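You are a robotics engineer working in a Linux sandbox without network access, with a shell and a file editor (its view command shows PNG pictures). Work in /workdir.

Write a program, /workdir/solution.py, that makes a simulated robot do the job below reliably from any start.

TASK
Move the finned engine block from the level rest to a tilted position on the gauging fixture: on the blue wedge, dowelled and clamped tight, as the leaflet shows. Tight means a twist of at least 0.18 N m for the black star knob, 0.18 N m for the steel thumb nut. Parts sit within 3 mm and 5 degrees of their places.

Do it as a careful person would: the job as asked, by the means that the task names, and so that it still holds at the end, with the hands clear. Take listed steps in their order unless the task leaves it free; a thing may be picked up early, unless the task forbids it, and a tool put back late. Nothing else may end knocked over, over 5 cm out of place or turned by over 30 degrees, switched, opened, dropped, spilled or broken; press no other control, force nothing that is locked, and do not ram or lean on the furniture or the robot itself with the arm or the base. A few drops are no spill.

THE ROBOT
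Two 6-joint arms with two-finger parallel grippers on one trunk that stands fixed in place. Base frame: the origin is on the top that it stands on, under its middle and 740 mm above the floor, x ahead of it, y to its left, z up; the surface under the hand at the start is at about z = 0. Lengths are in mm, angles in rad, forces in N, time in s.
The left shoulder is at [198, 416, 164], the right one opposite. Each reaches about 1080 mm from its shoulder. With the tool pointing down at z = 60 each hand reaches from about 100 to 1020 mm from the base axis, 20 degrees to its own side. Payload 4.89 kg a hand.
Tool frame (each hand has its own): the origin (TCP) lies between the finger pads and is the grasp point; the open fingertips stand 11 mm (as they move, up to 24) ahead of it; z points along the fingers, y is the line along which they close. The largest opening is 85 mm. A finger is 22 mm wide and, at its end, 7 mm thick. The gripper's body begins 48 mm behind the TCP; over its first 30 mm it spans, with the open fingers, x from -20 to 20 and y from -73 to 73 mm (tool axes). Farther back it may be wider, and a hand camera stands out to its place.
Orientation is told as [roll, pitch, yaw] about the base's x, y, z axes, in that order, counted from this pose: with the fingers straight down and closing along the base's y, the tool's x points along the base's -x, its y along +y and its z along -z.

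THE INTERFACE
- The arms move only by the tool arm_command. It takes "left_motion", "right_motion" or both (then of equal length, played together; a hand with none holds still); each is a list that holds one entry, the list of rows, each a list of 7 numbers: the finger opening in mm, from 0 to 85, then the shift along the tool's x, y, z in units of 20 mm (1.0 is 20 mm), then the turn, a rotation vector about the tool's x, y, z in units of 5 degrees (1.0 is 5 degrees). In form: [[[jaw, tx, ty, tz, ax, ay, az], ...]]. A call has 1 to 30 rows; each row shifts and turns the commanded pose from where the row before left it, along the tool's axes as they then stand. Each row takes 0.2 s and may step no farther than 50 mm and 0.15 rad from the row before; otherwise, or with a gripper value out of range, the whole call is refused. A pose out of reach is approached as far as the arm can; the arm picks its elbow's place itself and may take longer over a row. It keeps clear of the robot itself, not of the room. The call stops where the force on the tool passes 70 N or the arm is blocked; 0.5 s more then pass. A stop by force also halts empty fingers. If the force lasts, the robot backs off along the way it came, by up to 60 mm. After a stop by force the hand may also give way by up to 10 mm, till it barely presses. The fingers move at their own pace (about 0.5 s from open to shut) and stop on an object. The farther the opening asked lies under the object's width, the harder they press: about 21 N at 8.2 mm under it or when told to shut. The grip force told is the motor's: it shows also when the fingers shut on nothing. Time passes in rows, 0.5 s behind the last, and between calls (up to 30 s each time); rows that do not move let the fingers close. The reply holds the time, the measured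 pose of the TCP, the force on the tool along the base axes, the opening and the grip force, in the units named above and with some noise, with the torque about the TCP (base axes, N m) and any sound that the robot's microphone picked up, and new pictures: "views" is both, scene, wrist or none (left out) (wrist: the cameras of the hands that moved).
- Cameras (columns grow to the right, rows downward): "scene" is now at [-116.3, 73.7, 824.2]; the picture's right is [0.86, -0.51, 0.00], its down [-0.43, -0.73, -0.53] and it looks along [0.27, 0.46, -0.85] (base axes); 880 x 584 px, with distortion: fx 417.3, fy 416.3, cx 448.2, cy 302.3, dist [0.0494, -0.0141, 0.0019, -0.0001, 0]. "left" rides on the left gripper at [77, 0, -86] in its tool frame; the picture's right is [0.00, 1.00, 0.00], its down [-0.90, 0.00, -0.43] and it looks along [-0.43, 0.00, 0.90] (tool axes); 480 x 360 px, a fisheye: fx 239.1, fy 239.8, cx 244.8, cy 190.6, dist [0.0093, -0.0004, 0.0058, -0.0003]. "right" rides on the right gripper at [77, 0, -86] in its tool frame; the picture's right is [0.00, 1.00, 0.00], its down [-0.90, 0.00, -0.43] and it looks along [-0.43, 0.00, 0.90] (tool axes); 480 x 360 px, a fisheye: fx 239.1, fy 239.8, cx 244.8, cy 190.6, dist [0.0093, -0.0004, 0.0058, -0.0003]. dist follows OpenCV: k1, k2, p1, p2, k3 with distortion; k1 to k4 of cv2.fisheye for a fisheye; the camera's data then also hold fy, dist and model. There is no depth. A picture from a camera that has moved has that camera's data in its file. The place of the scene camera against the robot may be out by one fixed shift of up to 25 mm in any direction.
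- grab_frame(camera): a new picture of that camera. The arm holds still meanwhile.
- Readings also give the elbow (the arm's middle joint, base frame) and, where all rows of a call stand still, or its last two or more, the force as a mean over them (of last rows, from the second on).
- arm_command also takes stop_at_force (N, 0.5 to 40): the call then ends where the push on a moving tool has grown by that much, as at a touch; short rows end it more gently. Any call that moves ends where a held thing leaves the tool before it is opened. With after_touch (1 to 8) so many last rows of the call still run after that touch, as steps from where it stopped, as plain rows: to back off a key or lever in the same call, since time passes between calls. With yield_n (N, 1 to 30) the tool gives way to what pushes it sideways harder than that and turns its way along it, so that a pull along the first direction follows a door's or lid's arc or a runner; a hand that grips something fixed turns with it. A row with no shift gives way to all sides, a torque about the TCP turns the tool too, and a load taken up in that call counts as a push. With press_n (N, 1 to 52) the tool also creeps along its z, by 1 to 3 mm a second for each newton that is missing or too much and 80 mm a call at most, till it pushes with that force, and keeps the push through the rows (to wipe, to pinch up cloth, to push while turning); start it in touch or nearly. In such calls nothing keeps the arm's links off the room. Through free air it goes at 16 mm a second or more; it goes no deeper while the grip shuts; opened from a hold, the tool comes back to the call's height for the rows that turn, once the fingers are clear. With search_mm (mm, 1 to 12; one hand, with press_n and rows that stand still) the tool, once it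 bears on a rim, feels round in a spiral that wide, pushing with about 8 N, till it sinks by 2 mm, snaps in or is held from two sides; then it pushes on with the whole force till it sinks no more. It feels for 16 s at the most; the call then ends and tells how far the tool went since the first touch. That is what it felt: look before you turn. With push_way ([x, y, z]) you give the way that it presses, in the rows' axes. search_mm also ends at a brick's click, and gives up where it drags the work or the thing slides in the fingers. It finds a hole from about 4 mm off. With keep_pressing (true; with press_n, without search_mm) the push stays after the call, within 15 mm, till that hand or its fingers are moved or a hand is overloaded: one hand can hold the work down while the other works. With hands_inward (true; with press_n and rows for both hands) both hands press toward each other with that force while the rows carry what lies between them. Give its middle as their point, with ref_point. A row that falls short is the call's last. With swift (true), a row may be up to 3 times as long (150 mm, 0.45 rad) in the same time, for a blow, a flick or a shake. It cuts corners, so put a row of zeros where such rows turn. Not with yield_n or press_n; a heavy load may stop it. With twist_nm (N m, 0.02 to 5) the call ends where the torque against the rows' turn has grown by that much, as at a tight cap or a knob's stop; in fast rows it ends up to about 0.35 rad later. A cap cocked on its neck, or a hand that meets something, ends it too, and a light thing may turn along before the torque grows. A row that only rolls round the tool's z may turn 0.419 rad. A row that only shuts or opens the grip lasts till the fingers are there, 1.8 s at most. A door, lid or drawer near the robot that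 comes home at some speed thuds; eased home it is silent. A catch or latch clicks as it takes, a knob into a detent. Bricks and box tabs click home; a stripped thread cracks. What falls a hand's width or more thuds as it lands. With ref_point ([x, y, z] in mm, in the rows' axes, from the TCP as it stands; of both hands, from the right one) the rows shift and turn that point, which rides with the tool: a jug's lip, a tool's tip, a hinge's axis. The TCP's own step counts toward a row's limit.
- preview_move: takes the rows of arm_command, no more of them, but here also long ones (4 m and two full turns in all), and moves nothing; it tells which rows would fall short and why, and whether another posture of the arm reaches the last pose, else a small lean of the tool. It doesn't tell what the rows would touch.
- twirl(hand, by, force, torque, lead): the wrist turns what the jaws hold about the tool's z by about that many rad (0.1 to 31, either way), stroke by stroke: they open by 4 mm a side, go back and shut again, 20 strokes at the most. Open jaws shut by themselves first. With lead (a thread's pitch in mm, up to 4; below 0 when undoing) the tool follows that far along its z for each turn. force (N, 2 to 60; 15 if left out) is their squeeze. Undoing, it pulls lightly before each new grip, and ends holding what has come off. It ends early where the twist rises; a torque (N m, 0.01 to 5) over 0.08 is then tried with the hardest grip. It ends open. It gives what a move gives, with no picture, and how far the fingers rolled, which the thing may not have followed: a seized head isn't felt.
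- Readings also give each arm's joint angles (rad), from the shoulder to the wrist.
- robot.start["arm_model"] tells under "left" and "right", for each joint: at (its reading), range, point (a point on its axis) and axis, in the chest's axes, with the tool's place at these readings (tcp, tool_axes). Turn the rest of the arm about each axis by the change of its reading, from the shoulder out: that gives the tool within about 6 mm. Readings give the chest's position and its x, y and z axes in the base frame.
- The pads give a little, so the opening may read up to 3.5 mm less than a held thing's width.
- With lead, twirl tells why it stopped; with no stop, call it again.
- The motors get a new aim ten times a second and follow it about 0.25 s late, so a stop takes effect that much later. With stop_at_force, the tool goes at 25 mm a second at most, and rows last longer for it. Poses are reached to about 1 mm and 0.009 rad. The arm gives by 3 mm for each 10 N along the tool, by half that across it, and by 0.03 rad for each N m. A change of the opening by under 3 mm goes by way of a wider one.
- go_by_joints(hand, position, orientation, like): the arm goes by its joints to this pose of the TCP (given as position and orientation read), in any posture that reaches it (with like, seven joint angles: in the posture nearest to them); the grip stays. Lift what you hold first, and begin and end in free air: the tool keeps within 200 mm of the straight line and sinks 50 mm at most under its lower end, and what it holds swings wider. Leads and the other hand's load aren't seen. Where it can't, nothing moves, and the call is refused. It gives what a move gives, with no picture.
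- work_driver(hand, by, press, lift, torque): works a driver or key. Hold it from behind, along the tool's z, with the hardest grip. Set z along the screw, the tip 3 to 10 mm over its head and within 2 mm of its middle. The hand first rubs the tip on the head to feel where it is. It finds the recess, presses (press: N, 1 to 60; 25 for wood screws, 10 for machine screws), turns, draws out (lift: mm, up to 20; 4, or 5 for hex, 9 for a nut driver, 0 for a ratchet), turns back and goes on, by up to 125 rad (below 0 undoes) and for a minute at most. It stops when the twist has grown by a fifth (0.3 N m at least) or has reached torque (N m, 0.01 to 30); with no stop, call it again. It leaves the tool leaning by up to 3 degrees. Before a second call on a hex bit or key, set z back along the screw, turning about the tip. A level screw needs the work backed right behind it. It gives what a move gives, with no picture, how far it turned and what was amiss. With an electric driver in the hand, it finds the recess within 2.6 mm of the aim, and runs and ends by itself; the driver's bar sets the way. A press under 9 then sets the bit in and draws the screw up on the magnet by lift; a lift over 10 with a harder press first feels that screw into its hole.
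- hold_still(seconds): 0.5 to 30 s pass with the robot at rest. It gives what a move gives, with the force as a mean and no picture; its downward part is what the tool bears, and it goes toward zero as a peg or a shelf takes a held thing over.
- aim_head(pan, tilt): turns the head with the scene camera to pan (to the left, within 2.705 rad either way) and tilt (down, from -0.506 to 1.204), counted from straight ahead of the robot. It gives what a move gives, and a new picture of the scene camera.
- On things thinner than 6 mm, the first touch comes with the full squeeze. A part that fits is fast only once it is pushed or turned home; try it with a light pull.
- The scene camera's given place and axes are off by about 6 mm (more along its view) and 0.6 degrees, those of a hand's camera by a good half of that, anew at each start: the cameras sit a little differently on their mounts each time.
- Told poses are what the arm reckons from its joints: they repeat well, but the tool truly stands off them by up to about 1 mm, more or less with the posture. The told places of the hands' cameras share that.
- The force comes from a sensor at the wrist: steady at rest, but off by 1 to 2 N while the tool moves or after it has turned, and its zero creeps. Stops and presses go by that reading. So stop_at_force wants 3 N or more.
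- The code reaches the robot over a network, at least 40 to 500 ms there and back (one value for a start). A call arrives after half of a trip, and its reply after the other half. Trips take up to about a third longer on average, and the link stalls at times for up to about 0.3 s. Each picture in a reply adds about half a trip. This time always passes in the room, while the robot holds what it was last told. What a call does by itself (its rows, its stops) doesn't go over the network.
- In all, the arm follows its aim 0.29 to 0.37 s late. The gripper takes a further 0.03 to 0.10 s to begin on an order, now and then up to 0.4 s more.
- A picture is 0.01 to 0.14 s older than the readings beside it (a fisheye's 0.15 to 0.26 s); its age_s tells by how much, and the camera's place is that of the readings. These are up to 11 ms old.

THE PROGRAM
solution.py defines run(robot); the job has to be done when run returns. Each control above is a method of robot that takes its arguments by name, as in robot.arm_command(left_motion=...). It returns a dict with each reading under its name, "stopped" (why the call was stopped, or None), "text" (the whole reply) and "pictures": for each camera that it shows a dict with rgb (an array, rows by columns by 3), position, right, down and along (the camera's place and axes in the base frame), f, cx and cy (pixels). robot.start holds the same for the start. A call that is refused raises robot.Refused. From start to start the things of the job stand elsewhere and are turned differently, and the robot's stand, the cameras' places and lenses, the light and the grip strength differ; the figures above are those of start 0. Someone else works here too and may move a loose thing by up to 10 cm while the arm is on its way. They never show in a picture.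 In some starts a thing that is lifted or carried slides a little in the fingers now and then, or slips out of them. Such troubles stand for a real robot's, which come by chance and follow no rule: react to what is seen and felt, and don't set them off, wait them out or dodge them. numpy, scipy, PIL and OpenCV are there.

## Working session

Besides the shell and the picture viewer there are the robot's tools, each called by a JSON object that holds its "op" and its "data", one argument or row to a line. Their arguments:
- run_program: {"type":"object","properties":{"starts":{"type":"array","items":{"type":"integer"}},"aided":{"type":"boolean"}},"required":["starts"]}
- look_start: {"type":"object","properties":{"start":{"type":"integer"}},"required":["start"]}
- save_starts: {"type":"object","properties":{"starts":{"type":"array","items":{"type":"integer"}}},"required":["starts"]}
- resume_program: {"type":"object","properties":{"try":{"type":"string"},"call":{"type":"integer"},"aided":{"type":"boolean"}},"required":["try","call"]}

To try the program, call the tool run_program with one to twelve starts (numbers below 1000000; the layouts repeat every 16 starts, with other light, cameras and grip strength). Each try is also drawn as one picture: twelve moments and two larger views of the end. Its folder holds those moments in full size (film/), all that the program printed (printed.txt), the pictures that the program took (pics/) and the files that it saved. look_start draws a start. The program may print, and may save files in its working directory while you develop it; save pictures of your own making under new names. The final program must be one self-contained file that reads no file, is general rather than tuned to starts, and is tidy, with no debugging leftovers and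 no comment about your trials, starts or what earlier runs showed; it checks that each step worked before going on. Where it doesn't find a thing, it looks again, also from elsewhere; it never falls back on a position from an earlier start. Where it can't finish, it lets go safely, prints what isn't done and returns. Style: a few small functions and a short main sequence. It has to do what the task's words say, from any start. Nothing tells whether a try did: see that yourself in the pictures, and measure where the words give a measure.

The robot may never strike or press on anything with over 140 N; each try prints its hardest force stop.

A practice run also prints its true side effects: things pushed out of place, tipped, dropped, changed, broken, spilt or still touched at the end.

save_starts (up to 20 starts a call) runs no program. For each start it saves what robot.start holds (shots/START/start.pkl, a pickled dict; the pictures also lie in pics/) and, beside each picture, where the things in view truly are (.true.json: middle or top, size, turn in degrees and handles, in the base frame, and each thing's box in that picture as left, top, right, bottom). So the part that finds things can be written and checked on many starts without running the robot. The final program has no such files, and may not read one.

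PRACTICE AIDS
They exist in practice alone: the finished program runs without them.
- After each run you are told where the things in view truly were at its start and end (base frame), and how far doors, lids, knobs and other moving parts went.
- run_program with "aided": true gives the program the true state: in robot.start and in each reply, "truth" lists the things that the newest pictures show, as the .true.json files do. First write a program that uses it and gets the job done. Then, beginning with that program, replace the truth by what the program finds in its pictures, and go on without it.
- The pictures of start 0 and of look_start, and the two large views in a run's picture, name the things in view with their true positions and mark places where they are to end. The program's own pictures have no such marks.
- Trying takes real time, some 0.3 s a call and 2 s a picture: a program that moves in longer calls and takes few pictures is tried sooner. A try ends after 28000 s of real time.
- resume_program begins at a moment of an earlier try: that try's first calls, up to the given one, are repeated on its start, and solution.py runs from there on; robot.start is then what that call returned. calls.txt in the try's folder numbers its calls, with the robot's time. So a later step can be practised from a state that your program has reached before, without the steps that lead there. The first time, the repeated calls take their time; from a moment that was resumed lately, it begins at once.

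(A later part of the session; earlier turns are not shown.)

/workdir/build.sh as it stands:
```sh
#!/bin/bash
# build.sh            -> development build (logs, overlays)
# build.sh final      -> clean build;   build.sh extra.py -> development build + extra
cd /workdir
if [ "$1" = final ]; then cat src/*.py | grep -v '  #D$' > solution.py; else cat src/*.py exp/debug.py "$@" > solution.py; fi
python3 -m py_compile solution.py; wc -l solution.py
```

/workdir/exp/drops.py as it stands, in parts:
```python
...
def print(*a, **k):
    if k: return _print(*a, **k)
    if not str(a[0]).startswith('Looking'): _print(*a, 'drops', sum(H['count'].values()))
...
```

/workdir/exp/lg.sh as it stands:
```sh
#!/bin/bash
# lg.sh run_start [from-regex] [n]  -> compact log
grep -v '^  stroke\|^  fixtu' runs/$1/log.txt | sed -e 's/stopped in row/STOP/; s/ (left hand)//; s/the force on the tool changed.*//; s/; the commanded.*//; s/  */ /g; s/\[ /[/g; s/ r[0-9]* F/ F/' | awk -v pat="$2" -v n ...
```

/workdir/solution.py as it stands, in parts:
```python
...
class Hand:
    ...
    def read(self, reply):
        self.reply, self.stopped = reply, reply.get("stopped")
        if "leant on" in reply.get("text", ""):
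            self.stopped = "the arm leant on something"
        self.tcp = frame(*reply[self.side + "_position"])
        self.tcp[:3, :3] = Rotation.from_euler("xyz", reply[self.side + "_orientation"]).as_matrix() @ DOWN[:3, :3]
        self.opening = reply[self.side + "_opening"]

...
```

```bash
cd /workdir; grep -c LEANT runs/051*/log.txt | tr '\n' ' '; grep -h "LEANT\|hardest" runs/051*/log.txt | head; for s in 134 150 166 182; do echo "== $s"; exp/lg.sh 051_start$s "" | grep "^grip\|FITTED\|^tighten\|TROUBLE\|^inspect dowel" | cut -c1-130; done | head -120
```

```text
runs/051_start128/log.txt:0 runs/051_start129/log.txt:0 runs/051_start131/log.txt:0 runs/051_start132/log.txt:0 runs/051_start134/log.txt:0 runs/051_start135/log.txt:0 runs/051_start138/log.txt:0 runs/051_start140/log.txt:0 runs/051_start143/log.txt:0 runs/051_start150/log.txt:0 runs/051_start166/log.txt:0 runs/051_start182/log.txt:0 == 134
inspect dowel 0.94 [226. 963.6 18.1 -0.1 0. ] seat [-463.7 -9.27 -205.89 -15.56 -15.7 88.98] c51 t147 F[1.3 -1. 2. ] jaw 85.1 
grip dowel rest0 w12 take 12.0 leave 12.0 lean 0 15
grip clamp disc rest0 w50 take 12.0 leave 11.9 lean 0 11
grip star knob rest0 w38 take 11.9 leave 12.0 lean 0 23
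grip blue wedge seat w8 take 10.6 leave 11.9 lean 28 8
grip blue wedge seat w8 take 10.7 leave 11.9 lean 28 6
FITTED blue wedge c189 t446 F[-0.2 -0.3 1.7] jaw 84.8 
grip thumb nut seat w29 take 10.7 leave 9.3 lean 20 7
tighten thumb nut right 6 105 130 30
FITTED thumb nut c288 t704 F[2.4 -1.6 4.1] jaw 85.1 
inspect dowel 0.94 [388.5 599.9 18. -0.4 0. ] seat [-43.86 153.29 -81.83 -15.5 -15.73 88.65] c295 t723 F[2.1 -1.6 4.1] jaw 85.1 
grip dowel seat w12 take 10.7 leave 11.1 lean 20 7
TROUBLE the dowel did not come along: STOP 7: the held thing left the tool
inspect dowel 0.71 [388.1 602. 18.2 -0.3 0.3] seat [-45.8 152.79 -82.33 -15.81 -15.85 88.69] c335 t808 F[0.1 -0.4 0.2] jaw 85.1 
grip dowel seat w12 take 10.7 leave 11.1 lean 20 7
inspect dowel 0.81 [236. 524.5 79.1 41.3 19.9] seat [0.16 0.89 -0.06 0.33 -0.77 133.17] c359 t855 F[-0.9 -0.2 0. ] jaw 85.1 
FITTED dowel c359 t855 F[-0.9 -0.2 0. ] jaw 85.1 
inspect dowel 0.94 [400. 918.9 18.1 58.6 0. ] seat [-421.86 164.72 -190.39 -25.73 -7.35 146.68] c365 t868 F[-0.9 -0.5 -0.2] jaw 85
grip dowel seat w12 take 10.7 leave 10.9 lean 20 7
inspect dowel 0.58 [235.1 450.3 52.7 -41.7 19.9] seat [0.97 -0.38 0.42 -0.5 0.21 46.45] c390 t919 F[1.3 -1.6 4.3] jaw 85.1 
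FITTED dowel c390 t919 F[1.3 -1.6 4.3] jaw 85.1 
grip engine block rest90 w56 take -18.2 leave 12.0 lean 90 4
grip engine block rest0 w56 take 4.3 leave 11.1 lean 50 6
grip engine block seat w56 take 11.6 leave 11.4 lean 10 14
FITTED engine block c472 t1103 F[0.6 -0.6 1.8] jaw 85.1 
grip clamp disc seat w50 take 11.7 leave 8.4 lean 10 7
FITTED clamp disc c503 t1167 F[0.7 -1. 2.1] jaw 85.1 
grip star knob seat w38 take 11.7 leave 11.7 lean 10 14
tighten star knob right 0 115 170 0
FITTED star knob c591 t1400 F[-0.3 -0.5 2.5] jaw 85.1 
== 150
inspect dowel 0.91 [225.9 963.5 18.1 0.4 0. ] seat [-385.34 -9.31 -206.71 -15.76 -15.66 89.48] c50 t129 F[-1.6 -0.5 -0.3] jaw 85.3
grip dowel rest0 w12 take 12.0 leave 12.0 lean 0 15
TROUBLE the dowel has slipped out of the fingers c58 t143 F[0. 0.2 0. ] jaw 0.0 
inspect dowel 0.77 [226.3 963.4 18.1 0.5 0.2] seat [-385.39 -8.92 -206.63 -15.59 -15.56 89.57] c93 t210 F[1.5 0.6 0.2] jaw 85.3 
grip dowel rest0 w12 take 12.0 leave 12.0 lean 0 15
grip clamp disc rest0 w50 take 12.0 leave 11.9 lean 0 11
grip star knob rest0 w38 take 11.9 leave 11.9 lean 0 23
grip blue wedge seat w8 take 10.6 leave 11.9 lean 28 8
FITTED blue wedge c192 t384 F[-2.3 -0.2 0.7] jaw 85.3 
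grip thumb nut seat w29 take 10.7 leave 9.3 lean 20 7
tighten thumb nut right 6 105 80 30
FITTED thumb nut c301 t628 F[-3.5 -0.5 -0.4] jaw 85.3 
inspect dowel 0.94 [440.4 920.2 18.1 59.8 0. ] seat [-344.82 205.16 -191.9 -26.06 -7.05 147.86] c308 t643 F[-3.7 -0.3 0. ] jaw 85.
grip dowel seat w12 take 10.7 leave 11.2 lean 20 7
inspect dowel 0.71 [235.1 523.7 79.5 42.4 20. ] seat [0.74 0.23 0.26 0.13 -0.32 134.27] c332 t682 F[-0.2 0.2 0.6] jaw 85.3 
FITTED dowel c332 t682 F[-0.2 0.2 0.6] jaw 85.3 
inspect dowel 0.94 [388.5 600. 18.2 0. 0. ] seat [-121.96 153.44 -82.33 -15.68 -15.7 89.07] c338 t693 F[-0.5 0.2 0.6] jaw 85.3 
grip dowel seat w12 take 10.7 leave 11.0 lean 20 7
inspect dowel 0.93 [234.7 451. 52.8 -41.5 20. ] seat [0.15 -0.45 0.09 -0.56 0.23 46.63] c365 t736 F[-4.7 -0.9 0.8] jaw 85.3 
FITTED dowel c365 t736 F[-4.7 -0.9 0.8] jaw 85.3 
grip engine block rest90 w56 take -17.8 leave 12.0 lean 90 4
grip engine block rest0 w56 take 4.3 leave 11.1 lean 50 6
grip engine block seat w56 take 11.6 leave 11.5 lean 10 14
FITTED engine block c447 t885 F[-2.6 -0.6 0.3] jaw 85.3 
grip clamp disc seat w50 take 11.7 leave 8.7 lean 10 7
FITTED clamp disc c479 t941 F[-2.2 -0.2 0.8] jaw 85.3 
grip star knob seat w38 take 11.6 leave 11.8 lean 10 14
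tighten star knob right 0 115 170 0
FITTED star knob c567 t1145 F[-1.9 0. -0.2] jaw 85.3 
== 166
inspect dowel 0.84 [226.1 963.8 18.2 -0.7 0. ] seat [-385.49 -8.73 -207.3 -15.57 -15.8 88.34] c51 t126 F[-1.4 3. -0.3] jaw 85.1 
grip dowel rest0 w12 take 12.0 leave 12.0 lean 0 15
grip clamp disc rest0 w50 take 12.0 leave 11.9 lean 0 11
grip star knob rest0 w38 take 11.9 leave 12.0 lean 0 23
TROUBLE the left hand was stopped on its way: STOP 6: the held thing left the tool
grip blue wedge seat w8 take 10.6 leave 11.9 lean 28 8
FITTED blue wedge c169 t354 F[-2.4 2.3 1.1] jaw 85.1 
grip thumb nut seat w29 take 10.7 leave 9.3 lean 20 7
tighten thumb nut right 6 105 80 30
FITTED thumb nut c281 t600 F[-2. 6. -1.5] jaw 85.1 
inspect dowel 0.83 [440.2 920.1 18.2 59.6 0. ] seat [-344.35 205.38 -192.21 -26.05 -7.11 147.64] c288 t617 F[-2.6 6.3 -0.4] jaw 85
grip dowel seat w12 take 10.7 leave 11.1 lean 20 7
inspect dowel 0.76 [235.1 524.6 80. 43.2 20. ] seat [-0.07 0.14 0.04 0. -0.02 134.95] c312 t655 F[-0.8 -0.1 0.8] jaw 85.1 
FITTED dowel c312 t655 F[-0.8 -0.1 0.8] jaw 85.1 
inspect dowel 0.73 [388.6 600.7 18.1 0.6 0. ] seat [-122.28 153.67 -82.99 -15.78 -15.67 89.54] c318 t666 F[-0.5 0.4 0.4] jaw 85.1 
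grip dowel seat w12 take 10.7 leave 10.8 lean 20 7
inspect dowel 0.79 [234.9 450. 53.2 -43.2 20. ] seat [1.13 -0.07 0.43 0. -0. 44.99] c343 t706 F[-3.5 5.3 0.3] jaw 85.1 
FITTED dowel c343 t706 F[-3.5 5.3 0.3] jaw 85.1 
grip engine block rest90 w56 take -17.9 leave 12.0 lean 90 4
grip engine block rest0 w56 take 4.3 leave 11.1 lean 50 6
grip engine block seat w56 take 11.6 leave 11.4 lean 10 14
FITTED engine block c425 t852 F[-2.4 2.3 1.5] jaw 85.1 
grip clamp disc seat w50 take 11.7 leave 8.5 lean 10 7
FITTED clamp disc c456 t904 F[-1.6 2.7 0.2] jaw 84.8 
grip star knob seat w38 take 11.6 leave 11.7 lean 10 14
tighten star knob right 0 115 170 0
FITTED star knob c543 t1111 F[-0.9 1. -0.1] jaw 85.1 
== 182
inspect dowel 0.84 [226.2 963.9 18.1 0.3 0. ] seat [-463.65 -9.22 -206.74 -15.73 -15.66 89.31] c50 t118 F[-1.6 -0.5 0.5] jaw 85.2 
grip dowel rest0 w12 take 12.0 leave 12.0 lean 0 15
grip clamp disc rest0 w50 take 12.0 leave 11.9 lean 0 11
grip star knob rest0 w38 take 11.9 leave 12.0 lean 0 23
grip blue wedge seat w8 take 10.6 leave 11.9 lean 28 8
FITTED blue wedge c148 t272 F[-0.7 -0.3 0.1] jaw 85.2 
grip thumb nut seat w29 take 10.7 leave 9.4 lean 20 7
tighten thumb nut right 6 105 130 30
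FITTED thumb nut c244 t476 F[-2.7 -1.2 -0.1] jaw 85.2 
inspect dowel 0.80 [388.9 600.8 18.1 -0.2 0. ] seat [-44.49 153.63 -82.6 -15.65 -15.71 88.88] c251 t488 F[-2.5 -1.2 0.5] jaw 85.2 
grip dowel seat w12 take 10.7 leave 11.1 lean 20 7
inspect dowel 0.71 [235.1 523.8 79.5 42.1 20. ] seat [0.78 0.06 0.33 0.17 -0.42 134.01] c275 t522 F[0.2 0.3 0.4] jaw 85.2 
FITTED dowel c275 t522 F[0.2 0.3 0.4] jaw 85.2 
inspect dowel 0.82 [440.1 919.6 18. 60.3 0. ] seat [-422.1 204.69 -191.62 -26.14 -6.93 148.39] c281 t533 F[0. -0.1 0.6] jaw 85.2 
grip dowel seat w12 take 10.7 leave 10.9 lean 20 7
inspect dowel 0.74 [235.3 448.9 52.8 -42.6 20. ] seat [2.29 0.11 0.85 -0.21 0.09 45.59] c306 t574 F[-2.9 -1.6 1.2] jaw 85.2 
FITTED dowel c306 t574 F[-2.9 -1.6 1.2] jaw 85.2 
grip engine block rest90 w56 take -17.8 leave 12.0 lean 90 4
grip engine block rest0 w56 take 4.3 leave 11.2 lean 50 6
grip engine block seat w56 take 11.6 leave 11.5 lean 10 14
FITTED engine block c388 t708 F[-1.6 -0.8 1.1] jaw 85.2 
grip clamp disc seat w50 take 11.7 leave 8.5 lean 10 7
FITTED clamp disc c419 t755 F[-1.5 0.2 -0.1] jaw 84.9 
grip star knob seat w38 take 11.7 leave 11.7 lean 10 14
tighten star knob right 0 115 170 0
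FITTED star knob c506 t947 F[-1.2 -0.7 -0.4] jaw 85.2 
```

```bash
cd /workdir; export OMP_NUM_THREADS=1; exp/lg.sh 051_start134 "grip blue wedge" 48; python3 - <<'E'
import glob,cv2,numpy as np
rows=[]
for s in (134,150,166,182):
    F=sorted(glob.glob('runs/051_start%d/pics/*_left.png'%s),key=lambda f:int(f.split('/')[-1].split('_')[0]))[-2:]
    rows.append(np.vstack([(255*(cv2.imread(f)/255.)**.7).astype(np.uint8)[20:320,60:420] for f in F]))
cv2.imwrite('pics/m.png',np.hstack(rows))
E
```

```text
grip blue wedge seat w8 take 10.6 leave 11.9 lean 28 8
 travel left 8 [231.79 172.31 161.3 19.8 19.81 3.58]
take blue wedge 0.91 [-0.08 0.37 -0. 0.01 -0. -0.27] c127 t307 F[0.7 0.5 -1. ] jaw 23.7 
 shut [0.34 -0.28 -0.72 -0.16 0.23 0.19] c130 t314 F[0. -0.4 -0.2] jaw 8.0 
 hold [0.73 0.61 -0.04 -0.06 0.61 -0.03 -0.07] [0.23 -0.31 0.22 0.2 -0.02 -0.74] c132 t317 F[-0.3 0. -6.7] jaw 8.0 
 travel left 12 [240.3 463.39 170.51 20.04 20.25 2.81]
 hold [0.71 0.62 -0.09 -0.02 0.62 0.11 -0.02] [0.27 -0.16 0.22 -0.04 0.04 -0.02] c135 t324 F[0.1 -0.3 -6.1] jaw 8.0 
 local 0.75 [-0.18 0.01 -0.04 -0. 0.01 0.07]
 over [-0.61 -0.26 24.7 -0.32 0. -0.28] c137 t328 F[-0.5 0. -6.5] jaw 8.0 
 touch 3.5 [0.14 0.65 3.65 0.19 0.11 -0.24] c138 t331 F[0.1 -0.1 -5.7] jaw 8.0 STOP 8: 
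 press 2.8 [1.46 1.01 2.76 0.2 0.01 -0.21] c139 t332 F[-0.5 -3.3 0.1] jaw 8.0 
 search 2.8 [1.03 -1.19 4.08 0.39 0.8 0.79] c140 t337 F[0.4 1.3 -5.2] jaw 8.0 STOP 3: it sank and bears again, or is held from two sides; the comm left joints allow a tur
 hold [0.75 0.74 0.09 0.14 0.74 0.08 0.12] [0.11 -0.12 0.2 -0.03 -0.05 0.74] c142 t340 F[0.2 0. -6.6] jaw 8.0 
 local 0.79 [-0.31 0.08 -0.03 -0. 0.01 -0.16]
 over [0.37 -0.7 24.39 -0.1 -0.19 0.25] c144 t344 F[0.3 -0.4 -6.1] jaw 8.0 
 touch 3.0 [0.14 -0.6 3.32 -0.26 0.17 -0.29] c145 t346 F[-0.3 -0.4 -5.4] jaw 8.0 STOP 8: 
 press 2.7 [0.24 -0.39 3.19 -0.39 0.27 -0.27] c146 t348 F[-2. -5.9 0.8] jaw 8.0 
 search 2.9 [0.33 0.88 3.77 -0.29 0.51 -3.49] c147 t358 F[0.4 -0.6 -5.3] jaw 8.0 STOP 3: it sank and bears again, or is held from two sides; the comm left joints allow a 
 hold [0.73 0.75 0.07 0.2 0.75 0.06 0.82] [0.86 -0.15 3.03 0.04 -2.17 -2.12] c149 t360 F[-0.7 -0.3 -6.7] jaw 8.0 
 travel left 15 [216.89 837.94 156.36 6.59 31.16 60.38]
 hold [0.8 0.77 0.03 0.18 0.77 0.03 0.16] [0.2 0.02 -0.04 0.06 -0.1 -0.14] c152 t367 F[0.3 -1.3 -3. ] jaw 8.0 
 over [0.07 0.27 24.4 -0.03 0.06 -0.18] c154 t371 F[-0.1 -0.4 -6. ] jaw 8.0 
 touch 0.1 [-0.23 0.69 0.21 0.08 0.07 -0.18] c155 t374 F[0.1 0.8 -5.1] jaw 8.0 STOP 9: 
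 travel left 18 [199.44 840.46 199.37 0. 0. -50. ]
 travel left 14 [199.44 840.46 199.37 0. 0. 50. ]
inspect blue wedge 0.87 [198.9 840.9 69.6 -29.1 0. ] seat [-320.68 -107.76 -15.56 0.12 0.01 60.88] c164 t393 F[-1.4 0.3 -0.6] jaw 85.1 
grip blue wedge seat w8 take 10.7 leave 11.9 lean 28 6
 travel left 7 [236.55 844.84 161.68 7.4 28.55 63.09]
take blue wedge 0.95 [0.33 0.01 0.02 -0. 0.03 -0.09] c168 t401 F[-0.1 0.3 0.7] jaw 24.0 
 shut [-0.31 0.34 0.25 0.11 -0.07 -0.03] c171 t408 F[0.5 -0.5 0.1] jaw 8.0 
 hold [0.85 0.72 -0.17 -0.09 0.72 -0.17 -0.09] [-0.03 -0.16 -0.04 0.29 0.04 -0.1 ] c173 t411 F[0.2 0.1 -7. ] jaw 8.0 
 travel left 15 [240.32 463.76 169.17 20.03 19.78 3.39]
 hold [0.71 0.59 -0.05 -0.06 0.62 -0.07 -0.06] [-0.02 -0.09 -0.02 0.17 0.03 -0.01] c176 t418 F[-1.2 0.5 -9.5] jaw 8.0 
 local 0.72 [0.15 -0.04 -0.15 -0. 0. 0.12]
 over [0.28 -0.52 25.31 -0.01 0.14 0.05] c178 t423 F[-0.2 -0.6 -5.7] jaw 8.0 
 touch 0.5 [-0.11 -0.35 0.34 0.02 -0.08 0.12] c179 t426 F[0.1 0.6 -5.5] jaw 8.0 STOP 8: 
 press 0.3 [-0.12 -0.21 0.33 0.01 0.03 0.2 ] c180 t428 F[-1.8 0. 2.7] jaw 8.0 
 travel left 16 [254.66 497.37 212.82 -11.64 4.24 -49.81]
 travel left 14 [254.66 497.37 212.82 -4.24 11.64 49.81]
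inspect blue wedge 0.95 [235.5 478.8 85.4 -89.9 0.1] seat [-0.46 0.04 -0.05 0.08 0.02 0.13] c189 t446 F[-0.2 -0.3 1.7] jaw 84.8 
FITTED blue wedge c189 t446 F[-0.2 -0.3 1.7] jaw 84.8 
 travel left 14 [503.56 824.17 88.92 0. 0. -50. ]
 travel left 14 [503.56 824.17 88.92 0. 0. 50. ]
inspect thumb nut 0.78 [504.4 824.5 9.2 -0.6 0. ] seat [-424.59 269.1 -23.2 0.13 -0. 89.41] c195 t460 F[-0.3 -0.5 2.2] jaw 84.8 
grip thumb nut seat w29 take 10.7 leave 9.3 lean 20 7
 travel left 3 [516.89 845.68 78.81 -10.36 18.17 58.78]
take thumb nut 1.00 [-0.1 0.22 -0. -0. -0. -0.03] c198 t466 F[-0.4 -0.7 2.4] jaw 44.8 
 shut [-0.26 0.29 0.14 0.45 -0.11 -0.14] c201 t473 F[0.2 0.5 0.3] jaw 29.4 
```

View /workdir/pics/m.png

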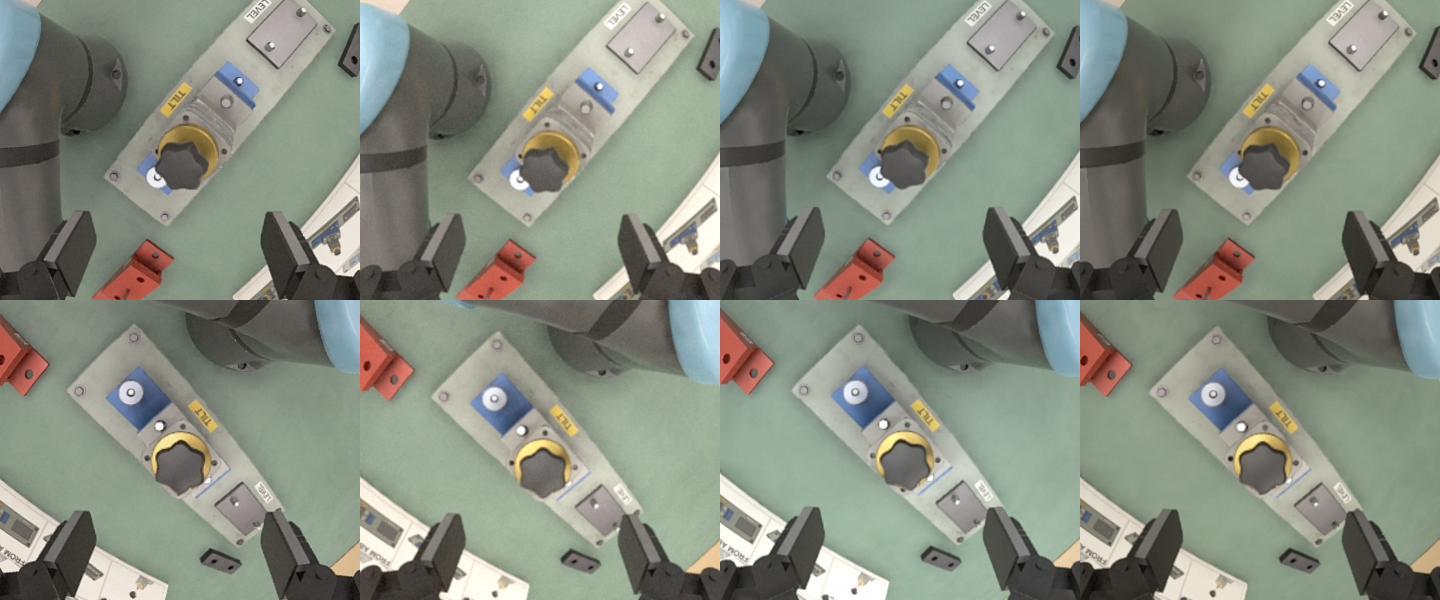

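```bash
cd /workdir; ./build.sh final; grep -n "log(\|show(\|#D\|watch(\|open(\|pickle\|truth" solution.py; awk 'length>120' solution.py | wc -l; python3 -m pyflakes solution.py 2>&1 | head; python3 - <<'E'
import ast,builtins,re
s=open('/workdir/solution.py').read(); t=ast.parse(s)
defs={n.name for n in ast.walk(t) if isinstance(n,(ast.FunctionDef,ast.ClassDef))}|{n.id for n in ast.walk(t) if isinstance(n,ast.Name) and isinstance(n.ctx,ast.Store)}|{a.arg for n in ast.walk(t) if isinstance(n,ast.arguments) for a in n.args+n.kwonlyargs+[x for x in (n.vararg,n.kwarg) if x]}|{(a.asname or a.name) for n in ast.walk(t) if isinstance(n,(ast.Import,ast.ImportFrom)) for a in n.names}|{n.name for n in ast.walk(t) if isinstance(n,ast.ExceptHandler)}
print('undefined',{n.id for n in ast.walk(t) if isinstance(n,ast.Name) and isinstance(n.ctx,ast.Load)}-defs-set(dir(builtins)))
print('unused',[d for d in defs if d and len(re.findall(r'\b%s\b'%d,s))<2])
E
grep -n "#" solution.py | grep -v "# ------" ; cp solution.py exp/final_a.py; md5sum solution.py
```

```text
1726 solution.py
519:        self.image = np.log(cv2.GaussianBlur(picture["rgb"].astype(np.float32), (0, 0), 0.6) + 25)
0
python3.13: No module named pyflakes
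undefined set()
unused []
142:DOWEL_LEAN = 1  # Loose in their holes, the dowels' tips hang this far downhill.
770:# The disc would roll on its rim; left a little short of that, it tips upright.
1006:# What lies farther than WORKPLACE from the fixture's level rest is taken to belong to other work, and is left alone.
1628:# Pictures that show too little can also leave a reckoning without data.
0629e4727d2d2610ec9cf34ba0352d12  solution.py
```

{"op": "run_program", "data": {
  "starts": [1000,1001,1002,1003,1004,1005,1006,1007,1008,1009,1010,1011]
}}

```text
start 1000: the program ran to its end; ended at 1079 s after 485 calls; force stops 0; side effects: none; picture: runs/052_start1000/film.png
truly, at the start (base frame, mm): blue tilt wedge middle [260.0, 187.0, 50.0], turned -90.0 degrees; steel dowel middle [73.0, 735.0, 18.0], turned -146.0 degrees; steel dowel middle [356.0, 622.0, 18.0], turned -174.0 degrees; finned engine block middle [260.0, 488.0, 55.0], turned 0.0 degrees; brass clamp disc middle [403.0, 910.0, 8.0], turned 147.0 degrees; steel thumb nut middle [374.0, 982.0, 9.0], turned 61.0 degrees; black star knob middle [137.0, 773.0, 13.0], turned 111.0 degrees; hinge pin middle [385.0, -63.0, 47.0], turned -90.0 degrees; nylon washer middle [320.0, -37.0, 21.0], turned -90.0 degrees; hinge pin middle [385.0, -167.0, 47.0], turned -90.0 degrees; nylon washer middle [320.0, -89.0, 21.0], turned -90.0 degrees; peg board middle [320.0, -115.0, 13.0], turned -90.0 degrees; red locking cap middle [320.0, -141.0, 18.0], turned 0.0 degrees; dowel holder middle [330.0, 840.0, 8.0], turned -90.0 degrees; flanged bush middle [255.0, -37.0, 18.0], turned -90.0 degrees; red tilt wedge middle [365.0, 194.0, 58.0], turned -90.0 degrees
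truly, at the end (base frame, mm): blue tilt wedge middle [285.0, 462.0, 66.0], turned -90.0 degrees; steel dowel middle [285.0, 524.0, 79.0], turned 156.0 degrees; steel dowel middle [286.0, 451.0, 53.0], turned 142.0 degrees; finned engine block middle [286.0, 476.0, 97.0], turned 90.0 degrees; brass clamp disc middle [286.0, 462.0, 136.0], turned 85.0 degrees; steel thumb nut middle [285.0, 400.0, 33.0], turned -78.0 degrees; black star knob middle [285.0, 456.0, 156.0], turned 81.0 degrees
Looking again, as the fingers missed the star knob.
The thumb nut is tight: it takes 0.29 N m.
The star knob is tight: it takes 0.34 N m.
The block is set up on the blue wedge, dowelled and clamped tight.

start 1001: the program ran to its end; ended at 953 s after 450 calls; force stops 0; side effects: none; picture: runs/052_start1001/film.png
truly, at the start (base frame, mm): blue tilt wedge middle [260.0, 187.0, 50.0], turned -90.0 degrees; steel dowel middle [389.0, 626.0, 18.0], turned 67.0 degrees; steel dowel middle [173.0, 700.0, 18.0], turned 168.0 degrees; finned engine block middle [321.0, 515.0, 55.0], turned -45.0 degrees; brass clamp disc middle [204.0, 891.0, 8.0], turned -13.0 degrees; steel thumb nut middle [482.0, 966.0, 9.0], turned -21.0 degrees; black star knob middle [432.0, 758.0, 13.0], turned 123.0 degrees; hinge pin middle [385.0, -63.0, 47.0], turned -90.0 degrees; dowel holder middle [330.0, 840.0, 8.0], turned -90.0 degrees; red tilt wedge middle [365.0, 194.0, 58.0], turned -90.0 degrees; nylon washer middle [320.0, -37.0, 21.0], turned -90.0 degrees; nylon washer middle [320.0, -89.0, 21.0], turned -90.0 degrees; hinge pin middle [385.0, -167.0, 47.0], turned -90.0 degrees; flanged bush middle [255.0, -37.0, 18.0], turned -90.0 degrees; peg board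 middle [320.0, -115.0, 13.0], turned -90.0 degrees; red locking cap middle [320.0, -141.0, 18.0], turned 0.0 degrees
truly, at the end (base frame, mm): blue tilt wedge middle [285.0, 462.0, 66.0], turned -90.0 degrees; steel dowel middle [285.0, 524.0, 79.0], turned 77.0 degrees; steel dowel middle [285.0, 451.0, 53.0], turned 19.0 degrees; finned engine block middle [285.0, 476.0, 97.0], turned 89.0 degrees; brass clamp disc middle [284.0, 462.0, 136.0], turned -120.0 degrees; steel thumb nut middle [285.0, 400.0, 33.0], turned -147.0 degrees; black star knob middle [285.0, 455.0, 156.0], turned 68.0 degrees
Looking again, as the engine block has slipped out of the fingers.
The thumb nut is tight: it takes 0.35 N m.
The star knob is tight: it takes 0.55 N m.
The block is set up on the blue wedge, dowelled and clamped tight.

start 1002: the program ran to its end; ended at 905 s after 469 calls; force stops 0; side effects: none; picture: runs/052_start1002/film.png
truly, at the start (base frame, mm): blue tilt wedge middle [260.0, 187.0, 50.0], turned -90.0 degrees; steel dowel middle [123.0, 593.0, 18.0], turned -66.0 degrees; steel dowel middle [379.0, 550.0, 6.0], turned 102.0 degrees; finned engine block middle [272.0, 934.0, 39.0], turned 92.0 degrees; brass clamp disc middle [430.0, 608.0, 8.0], turned 159.0 degrees; steel thumb nut middle [102.0, 656.0, 9.0], turned 8.0 degrees; black star knob middle [186.0, 787.0, 13.0], turned 80.0 degrees; hinge pin middle [385.0, -63.0, 47.0], turned -90.0 degrees; dowel holder middle [330.0, 840.0, 8.0], turned -90.0 degrees; nylon washer middle [320.0, -37.0, 21.0], turned -90.0 degrees; hinge pin middle [385.0, -167.0, 47.0], turned -90.0 degrees; nylon washer middle [320.0, -89.0, 21.0], turned -90.0 degrees; red locking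 cap middle [320.0, -141.0, 18.0], turned 0.0 degrees; peg board middle [320.0, -115.0, 13.0], turned -90.0 degrees; red tilt wedge middle [365.0, 194.0, 58.0], turned -90.0 degrees; flanged bush middle [255.0, -37.0, 18.0], turned -90.0 degrees
truly, at the end (base frame, mm): blue tilt wedge middle [285.0, 462.0, 66.0], turned -90.0 degrees; steel dowel middle [285.0, 524.0, 79.0], turned -109.0 degrees; steel dowel middle [285.0, 451.0, 53.0], turned 23.0 degrees; finned engine block middle [286.0, 476.0, 97.0], turned 90.0 degrees; brass clamp disc middle [285.0, 462.0, 136.0], turned 110.0 degrees; steel thumb nut middle [285.0, 400.0, 33.0], turned -173.0 degrees; black star knob middle [285.0, 455.0, 156.0], turned -28.0 degrees
The thumb nut is tight: it takes 0.37 N m.
Looking again, as the star knob is not where it was expected.
The star knob is tight: it takes 0.44 N m.
The block is set up on the blue wedge, dowelled and clamped tight.

start 1003: the program ran to its end; ended at 998 s after 442 calls; force stops 0; side effects: none; picture: runs/052_start1003/film.png
truly, at the start (base frame, mm): blue tilt wedge middle [260.0, 187.0, 50.0], turned -90.0 degrees; steel dowel middle [248.0, 897.0, 18.0], turned 103.0 degrees; steel dowel middle [397.0, 680.0, 18.0], turned -76.0 degrees; finned engine block middle [383.0, 481.0, 46.0], turned -80.0 degrees; brass clamp disc middle [134.0, 625.0, 8.0], turned -137.0 degrees; steel thumb nut middle [395.0, 609.0, 9.0], turned -148.0 degrees; black star knob middle [314.0, 949.0, 13.0], turned 8.0 degrees; hinge pin middle [385.0, -63.0, 47.0], turned -90.0 degrees; dowel holder middle [330.0, 840.0, 8.0], turned -90.0 degrees; nylon washer middle [320.0, -37.0, 21.0], turned -90.0 degrees; nylon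 washer middle [320.0, -89.0, 21.0], turned -90.0 degrees; flanged bush middle [255.0, -37.0, 18.0], turned -90.0 degrees; red tilt wedge middle [365.0, 194.0, 58.0], turned -90.0 degrees; hinge pin middle [385.0, -167.0, 47.0], turned -90.0 degrees; peg board middle [320.0, -115.0, 13.0], turned -90.0 degrees; flanged bush middle [255.0, -89.0, 18.0], turned -90.0 degrees
truly, at the end (base frame, mm): blue tilt wedge middle [285.0, 462.0, 66.0], turned -90.0 degrees; steel dowel middle [285.0, 451.0, 53.0], turned -50.0 degrees; steel dowel middle [285.0, 524.0, 79.0], turned -76.0 degrees; finned engine block middle [284.0, 476.0, 97.0], turned -90.0 degrees; brass clamp disc middle [284.0, 462.0, 136.0], turned 166.0 degrees; steel thumb nut middle [285.0, 400.0, 33.0], turned 96.0 degrees; black star knob middle [285.0, 455.0, 156.0], turned -100.0 degrees
The thumb nut is tight: it takes 0.31 N m.
The star knob is tight: it takes 0.35 N m.
The block is set up on the blue wedge, dowelled and clamped tight.

start 1004: the program ran to its end; ended at 1184 s after 549 calls; force stops 0; side effects: none; picture: runs/052_start1004/film.png
truly, at the start (base frame, mm): blue tilt wedge middle [260.0, 187.0, 50.0], turned -90.0 degrees; steel dowel middle [143.0, 648.0, 18.0], turned -68.0 degrees; steel dowel middle [336.0, 928.0, 18.0], turned 142.0 degrees; finned engine block middle [419.0, 679.0, 28.0], turned -79.0 degrees; brass clamp disc middle [402.0, 916.0, 8.0], turned -147.0 degrees; steel thumb nut middle [121.0, 596.0, 9.0], turned 114.0 degrees; black star knob middle [436.0, 809.0, 13.0], turned -120.0 degrees; dowel holder middle [330.0, 840.0, 8.0], turned -90.0 degrees; hinge pin middle [385.0, -63.0, 47.0], turned -90.0 degrees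; hinge pin middle [385.0, -167.0, 47.0], turned -90.0 degrees; nylon washer middle [320.0, -37.0, 21.0], turned -90.0 degrees; nylon washer middle [320.0, -89.0, 21.0], turned -90.0 degrees; red tilt wedge middle [365.0, 194.0, 58.0], turned -90.0 degrees; red locking cap middle [320.0, -141.0, 18.0], turned 0.0 degrees; peg board middle [320.0, -115.0, 13.0], turned -90.0 degrees; flanged bush middle [255.0, -37.0, 18.0], turned -90.0 degrees
truly, at the end (base frame, mm): blue tilt wedge middle [284.0, 462.0, 66.0], turned -90.0 degrees; steel dowel middle [285.0, 525.0, 79.0], turned -115.0 degrees; steel dowel middle [284.0, 451.0, 53.0], turned 18.0 degrees; finned engine block middle [285.0, 476.0, 97.0], turned -90.0 degrees; brass clamp disc middle [285.0, 462.0, 136.0], turned 148.0 degrees; steel thumb nut middle [285.0, 400.0, 33.0], turned 3.0 degrees; black star knob middle [284.0, 456.0, 156.0], turned 144.0 degrees
Looking again, as the left hand was stopped on its way: stopped in row 6 (left hand): the held thing left the tool; the commanded pose is now the measured one.
The thumb nut is tight: it takes 0.37 N m.
Looking again, as the left hand was stopped on its way: stopped in row 4 (left hand): the held thing left the tool; the commanded pose is now the measured one.
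The star knob is tight: it takes 0.37 N m.
The block is set up on the blue wedge, dowelled and clamped tight.

start 1005: the program ran to its end; ended at 823 s after 406 calls; force stops 0; side effects: none; picture: runs/052_start1005/film.png
truly, at the start (base frame, mm): blue tilt wedge middle [260.0, 187.0, 50.0], turned -90.0 degrees; steel dowel middle [329.0, 945.0, 18.0], turned -92.0 degrees; steel dowel middle [226.0, 891.0, 18.0], turned -44.0 degrees; finned engine block middle [334.0, 475.0, 55.0], turned -27.0 degrees; brass clamp disc middle [402.0, 629.0, 8.0], turned -28.0 degrees; steel thumb nut middle [228.0, 784.0, 9.0], turned -145.0 degrees; black star knob middle [426.0, 805.0, 13.0], turned -85.0 degrees; hinge pin middle [385.0, -63.0, 47.0], turned -90.0 degrees; dowel holder middle [330.0, 840.0, 8.0], turned -90.0 degrees; nylon washer middle [320.0, -37.0, 21.0], turned -90.0 degrees; hinge pin middle [385.0, -167.0, 47.0], turned -90.0 degrees; nylon washer middle [320.0, -89.0, 21.0], turned -90.0 degrees; red tilt wedge middle [365.0, 194.0, 58.0], turned -90.0 degrees; peg board middle [320.0, -115.0, 13.0], turned -90.0 degrees; red locking cap middle [320.0, -141.0, 18.0], turned 0.0 degrees; flanged bush middle [255.0, -37.0, 18.0], turned -90.0 degrees
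truly, at the end (base frame, mm): blue tilt wedge middle [285.0, 462.0, 66.0], turned -90.0 degrees; steel dowel middle [285.0, 451.0, 53.0], turned 131.0 degrees; steel dowel middle [285.0, 524.0, 79.0], turned -76.0 degrees; finned engine block middle [284.0, 476.0, 97.0], turned -90.0 degrees; brass clamp disc middle [285.0, 462.0, 136.0], turned -74.0 degrees; steel thumb nut middle [285.0, 400.0, 33.0], turned 40.0 degrees; black star knob middle [285.0, 455.0, 156.0], turned -165.0 degrees
The thumb nut is tight: it takes 0.35 N m.
The star knob is tight: it takes 0.42 N m.
The block is set up on the blue wedge, dowelled and clamped tight.

start 1006: the program ran to its end; ended at 1357 s after 631 calls; force stops 0; side effects: none; picture: runs/052_start1006/film.png
truly, at the start (base frame, mm): blue tilt wedge middle [260.0, 187.0, 50.0], turned -90.0 degrees; steel dowel middle [248.0, 856.0, 18.0], turned -146.0 degrees; steel dowel middle [221.0, 936.0, 18.0], turned 37.0 degrees; finned engine block middle [243.0, 525.0, 55.0], turned -58.0 degrees; brass clamp disc middle [380.0, 953.0, 8.0], turned -175.0 degrees; steel thumb nut middle [129.0, 693.0, 9.0], turned -114.0 degrees; black star knob middle [405.0, 632.0, 13.0], turned 180.0 degrees; hinge pin middle [385.0, -63.0, 47.0], turned -90.0 degrees; nylon washer middle [320.0, -37.0, 21.0], turned -90.0 degrees; red tilt wedge middle [365.0, 194.0, 58.0], turned -90.0 degrees; nylon washer middle [320.0, -89.0, 21.0], turned -90.0 degrees; hinge pin middle [385.0, -167.0, 47.0], turned -90.0 degrees; flanged bush middle [255.0, -37.0, 18.0], turned -90.0 degrees; peg board middle [320.0, -115.0, 13.0], turned -90.0 degrees; red locking cap middle [320.0, -141.0, 18.0], turned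 0.0 degrees; dowel holder middle [330.0, 840.0, 8.0], turned -90.0 degrees
truly, at the end (base frame, mm): blue tilt wedge middle [285.0, 462.0, 66.0], turned -90.0 degrees; steel dowel middle [285.0, 451.0, 53.0], turned 77.0 degrees; steel dowel middle [285.0, 524.0, 79.0], turned 104.0 degrees; finned engine block middle [285.0, 476.0, 97.0], turned 91.0 degrees; brass clamp disc middle [285.0, 462.0, 136.0], turned 107.0 degrees; steel thumb nut middle [285.0, 400.0, 33.0], turned 68.0 degrees; black star knob middle [285.0, 456.0, 156.0], turned 139.0 degrees
Looking again, as the left hand was stopped on its way: None.
The thumb nut is tight: it takes 0.36 N m.
Looking again, as the dowel did not come along: stopped in row 7 (left hand): the held thing left the tool; the commanded pose is now the measured one.
Looking again, as the dowel has been moved.
Looking again, as the dowel has slipped out of the fingers.
The star knob is tight: it takes 0.36 N m.
The block is set up on the blue wedge, dowelled and clamped tight.

start 1007: the program ran to its end; ended at 760 s after 384 calls; force stops 0; side effects: none; picture: runs/052_start1007/film.png
truly, at the start (base frame, mm): blue tilt wedge middle [260.0, -213.0, 50.0], turned -90.0 degrees; steel dowel middle [286.0, 558.0, 18.0], turned 63.0 degrees; steel dowel middle [397.0, 193.0, 18.0], turned 47.0 degrees; finned engine block middle [281.0, 473.0, 49.0], turned -142.0 degrees; brass clamp disc middle [97.0, 244.0, 8.0], turned -161.0 degrees; steel thumb nut middle [427.0, 264.0, 9.0], turned 146.0 degrees; black star knob middle [470.0, 487.0, 13.0], turned 170.0 degrees; leaflet middle [614.0, 139.0, 133.0], turned -90.0 degrees; bearing box middle [190.0, 1005.0, 8.0], turned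 -87.0 degrees; blue mailer right inner wall middle [190.0, 1131.0, 2.0], turned to 0.0 degrees (shut 90.0, open 0.0); red tilt wedge middle [365.0, -206.0, 58.0], turned -90.0 degrees; blue mailer right wall top middle [190.0, 1170.0, 2.0], turned to 0.0 degrees (shut 90.0, open 0.0); blue mailer right outer wall middle [190.0, 1210.0, 2.0], turned to -0.0 degrees (shut 90.0, open 0.0); blue mailer right back ear middle [282.0, 1225.0, 2.0], turned to 0.0 degrees (shut 90.0, open 0.0); blue mailer right front ear middle [98.0, 1225.0, 2.0], turned to -0.0 degrees (shut 90.0, open 0.0); blue mailer right lid wing middle [374.0, 1231.0, 2.0], turned to 0.0 degrees (shut 90.0, open 0.0)
truly, at the end (base frame, mm): blue tilt wedge middle [285.0, 62.0, 66.0], turned -90.0 degrees; steel dowel middle [285.0, 51.0, 53.0], turned -42.0 degrees; steel dowel middle [285.0, 124.0, 79.0], turned -25.0 degrees; finned engine block middle [285.0, 76.0, 97.0], turned 90.0 degrees; brass clamp disc middle [285.0, 62.0, 136.0], turned -175.0 degrees; steel thumb nut middle [285.0, 0.0, 33.0], turned 57.0 degrees; black star knob middle [285.0, 55.0, 156.0], turned 80.0 degrees
truly, parts that move: blue mailer right inner wall turns from 90 (shut) to 0 (open) degrees: 0 at the start, 0 to 0 on the way, 0 at the end; blue mailer right wall top turns from 90 (shut) to 0 (open) degrees: 0 at the start, 0 to 0 on the way, 0 at the end; blue mailer right outer wall turns from 90 (shut) to 0 (open) degrees: -0 at the start, -0 to -0 on the way, -0 at the end; blue mailer right back ear turns from 90 (shut) to 0 (open) degrees: 0 at the start, 0 to 0 on the way, 0 at the end; blue mailer right front ear turns from 90 (shut) to 0 (open) degrees: -0 at the start, -0 to -0 on the way, -0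 at the end; blue mailer right lid wing turns from 90 (shut) to 0 (open) degrees: 0 at the start, 0 to 0 on the way, 0 at the end
The thumb nut is tight: it takes 0.38 N m.
The star knob is tight: it takes 0.37 N m.
The block is set up on the blue wedge, dowelled and clamped tight.

start 1008: the program ran to its end; ended at 764 s after 405 calls; force stops 0; side effects: none; picture: runs/052_start1008/film.png
truly, at the start (base frame, mm): blue tilt wedge middle [260.0, 187.0, 50.0], turned -90.0 degrees; steel dowel middle [388.0, 710.0, 18.0], turned -152.0 degrees; steel dowel middle [359.0, 919.0, 18.0], turned -111.0 degrees; finned engine block middle [187.0, 635.0, 49.0], turned 42.0 degrees; brass clamp disc middle [176.0, 858.0, 8.0], turned 133.0 degrees; steel thumb nut middle [429.0, 890.0, 9.0], turned 172.0 degrees; black star knob middle [411.0, 653.0, 13.0], turned -5.0 degrees; hinge pin middle [385.0, -63.0, 47.0], turned -90.0 degrees; nylon washer middle [320.0, -37.0, 21.0], turned -90.0 degrees; red tilt wedge middle [365.0, 194.0, 58.0], turned -90.0 degrees; nylon washer middle [320.0, -89.0, 21.0], turned -90.0 degrees; hinge pin middle [385.0, -167.0, 47.0], turned -90.0 degrees; flanged bush middle [255.0, -37.0, 18.0], turned -90.0 degrees; peg board middle [320.0, -115.0, 13.0], turned -90.0 degrees; red locking cap middle [320.0, -141.0, 18.0], turned 0.0 degrees; flanged bush middle [255.0, -89.0, 18.0], turned -90.0 degrees
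truly, at the end (base frame, mm): blue tilt wedge middle [284.0, 462.0, 66.0], turned -90.0 degrees; steel dowel middle [284.0, 451.0, 53.0], turned 128.0 degrees; steel dowel middle [284.0, 524.0, 79.0], turned -37.0 degrees; finned engine block middle [285.0, 476.0, 97.0], turned 90.0 degrees; brass clamp disc middle [285.0, 462.0, 136.0], turned 42.0 degrees; steel thumb nut middle [285.0, 400.0, 33.0], turned 38.0 degrees; black star knob middle [284.0, 455.0, 156.0], turned -54.0 degrees
The thumb nut is tight: it takes 0.37 N m.
The star knob is tight: it takes 0.46 N m.
The block is set up on the blue wedge, dowelled and clamped tight.

start 1009: the program ran to its end; ended at 828 s after 433 calls; force stops 0; side effects: none; picture: runs/052_start1009/film.png
truly, at the start (base frame, mm): blue tilt wedge middle [260.0, 187.0, 50.0], turned -90.0 degrees; steel dowel middle [496.0, 904.0, 18.0], turned 91.0 degrees; steel dowel middle [451.0, 708.0, 18.0], turned 122.0 degrees; finned engine block middle [231.0, 825.0, 28.0], turned 39.0 degrees; brass clamp disc middle [421.0, 641.0, 8.0], turned -38.0 degrees; steel thumb nut middle [256.0, 890.0, 9.0], turned -83.0 degrees; black star knob middle [156.0, 908.0, 13.0], turned 110.0 degrees; hinge pin middle [385.0, -63.0, 47.0], turned -90.0 degrees; nylon washer middle [320.0, -37.0, 21.0], turned -90.0 degrees; red tilt wedge middle [365.0, 194.0, 58.0], turned -90.0 degrees; nylon washer middle [320.0, -89.0, 21.0], turned -90.0 degrees; flanged bush middle [255.0, -37.0, 18.0], turned -90.0 degrees; dowel holder middle [330.0, 840.0, 8.0], turned -90.0 degrees; flanged bush middle [255.0, -89.0, 18.0], turned -90.0 degrees; hinge pin middle [385.0, -167.0, 47.0], turned -90.0 degrees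; peg board middle [320.0, -115.0, 13.0], turned -90.0 degrees
truly, at the end (base frame, mm): blue tilt wedge middle [285.0, 462.0, 66.0], turned -90.0 degrees; steel dowel middle [285.0, 524.0, 79.0], turned 96.0 degrees; steel dowel middle [285.0, 451.0, 53.0], turned 20.0 degrees; finned engine block middle [285.0, 476.0, 97.0], turned -90.0 degrees; brass clamp disc middle [286.0, 462.0, 136.0], turned -83.0 degrees; steel thumb nut middle [285.0, 400.0, 33.0], turned 129.0 degrees; black star knob middle [285.0, 455.0, 156.0], turned 6.0 degrees
The thumb nut is tight: it takes 0.31 N m.
The star knob is tight: it takes 0.43 N m.
The block is set up on the blue wedge, dowelled and clamped tight.

start 1010: the program ran to its end; ended at 937 s after 490 calls; force stops 0; side effects: none; picture: runs/052_start1010/film.png
truly, at the start (base frame, mm): blue tilt wedge middle [260.0, 187.0, 50.0], turned -90.0 degrees; steel dowel middle [163.0, 714.0, 18.0], turned -36.0 degrees; steel dowel middle [195.0, 674.0, 18.0], turned 22.0 degrees; finned engine block middle [384.0, 658.0, 39.0], turned 87.0 degrees; brass clamp disc middle [205.0, 791.0, 8.0], turned 100.0 degrees; steel thumb nut middle [193.0, 894.0, 9.0], turned -135.0 degrees; black star knob middle [504.0, 749.0, 13.0], turned 162.0 degrees; hinge pin middle [385.0, -63.0, 47.0], turned -90.0 degrees; dowel holder middle [330.0, 840.0, 8.0], turned -90.0 degrees; nylon washer middle [320.0, -37.0, 21.0], turned -90.0 degrees; nylon washer middle [320.0, -89.0, 21.0], turned -90.0 degrees; flanged bush middle [255.0, -37.0, 18.0], turned -90.0 degrees; hinge pin middle [385.0, -167.0, 47.0], turned -90.0 degrees; red tilt wedge middle [365.0, 194.0, 58.0], turned -90.0 degrees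; flanged bush middle [255.0, -89.0, 18.0], turned -90.0 degrees; red locking cap middle [320.0, -141.0, 18.0], turned 0.0 degrees
truly, at the end (base frame, mm): blue tilt wedge middle [285.0, 462.0, 66.0], turned -90.0 degrees; steel dowel middle [285.0, 524.0, 79.0], turned -72.0 degrees; steel dowel middle [285.0, 451.0, 53.0], turned -131.0 degrees; finned engine block middle [286.0, 476.0, 97.0], turned 90.0 degrees; brass clamp disc middle [284.0, 462.0, 136.0], turned 12.0 degrees; steel thumb nut middle [285.0, 400.0, 33.0], turned 63.0 degrees; black star knob middle [285.0, 456.0, 156.0], turned 73.0 degrees
Looking again, as the thumb nut did not come along: stopped in row 7 (left hand): the held thing left the tool; the commanded pose is now the measured one.
The thumb nut is tight: it takes 0.48 N m.
Looking again, as the dowel did not come along: stopped in row 7 (left hand): the held thing left the tool; the commanded pose is now the measured one.
The star knob is tight: it takes 0.39 N m.
The block is set up on the blue wedge, dowelled and clamped tight.

start 1011: the program ran to its end; ended at 866 s after 454 calls; force stops 0; side effects: none; picture: runs/052_start1011/film.png
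truly, at the start (base frame, mm): blue tilt wedge middle [260.0, 187.0, 50.0], turned -90.0 degrees; steel dowel middle [189.0, 632.0, 18.0], turned 123.0 degrees; steel dowel middle [222.0, 800.0, 18.0], turned -53.0 degrees; finned engine block middle [280.0, 692.0, 63.0], turned 142.0 degrees; brass clamp disc middle [403.0, 949.0, 8.0], turned 78.0 degrees; steel thumb nut middle [187.0, 870.0, 9.0], turned 82.0 degrees; black star knob middle [84.0, 720.0, 13.0], turned -105.0 degrees; dowel holder middle [330.0, 840.0, 8.0], turned -90.0 degrees; hinge pin middle [385.0, -63.0, 47.0], turned -90.0 degrees; nylon washer middle [320.0, -37.0, 21.0], turned -90.0 degrees; nylon washer middle [320.0, -89.0, 21.0], turned -90.0 degrees; hinge pin middle [385.0, -167.0, 47.0], turned -90.0 degrees; flanged bush middle [255.0, -37.0, 18.0], turned -90.0 degrees; red locking cap middle [320.0, -141.0, 18.0], turned 0.0 degrees; peg board middle [320.0, -115.0, 13.0], turned -90.0 degrees; flanged bush middle [255.0, -89.0, 18.0], turned -90.0 degrees
truly, at the end (base frame, mm): blue tilt wedge middle [284.0, 462.0, 66.0], turned -90.0 degrees; steel dowel middle [285.0, 524.0, 79.0], turned 103.0 degrees; steel dowel middle [285.0, 450.0, 53.0], turned 156.0 degrees; finned engine block middle [285.0, 475.0, 97.0], turned 90.0 degrees; brass clamp disc middle [284.0, 462.0, 136.0], turned 1.0 degrees; steel thumb nut middle [285.0, 400.0, 33.0], turned -74.0 degrees; black star knob middle [284.0, 455.0, 156.0], turned 135.0 degrees
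Looking again, as the star knob has been moved.
The thumb nut is tight: it takes 0.35 N m.
The star knob is tight: it takes 0.46 N m.
The block is set up on the blue wedge, dowelled and clamped tight.
```

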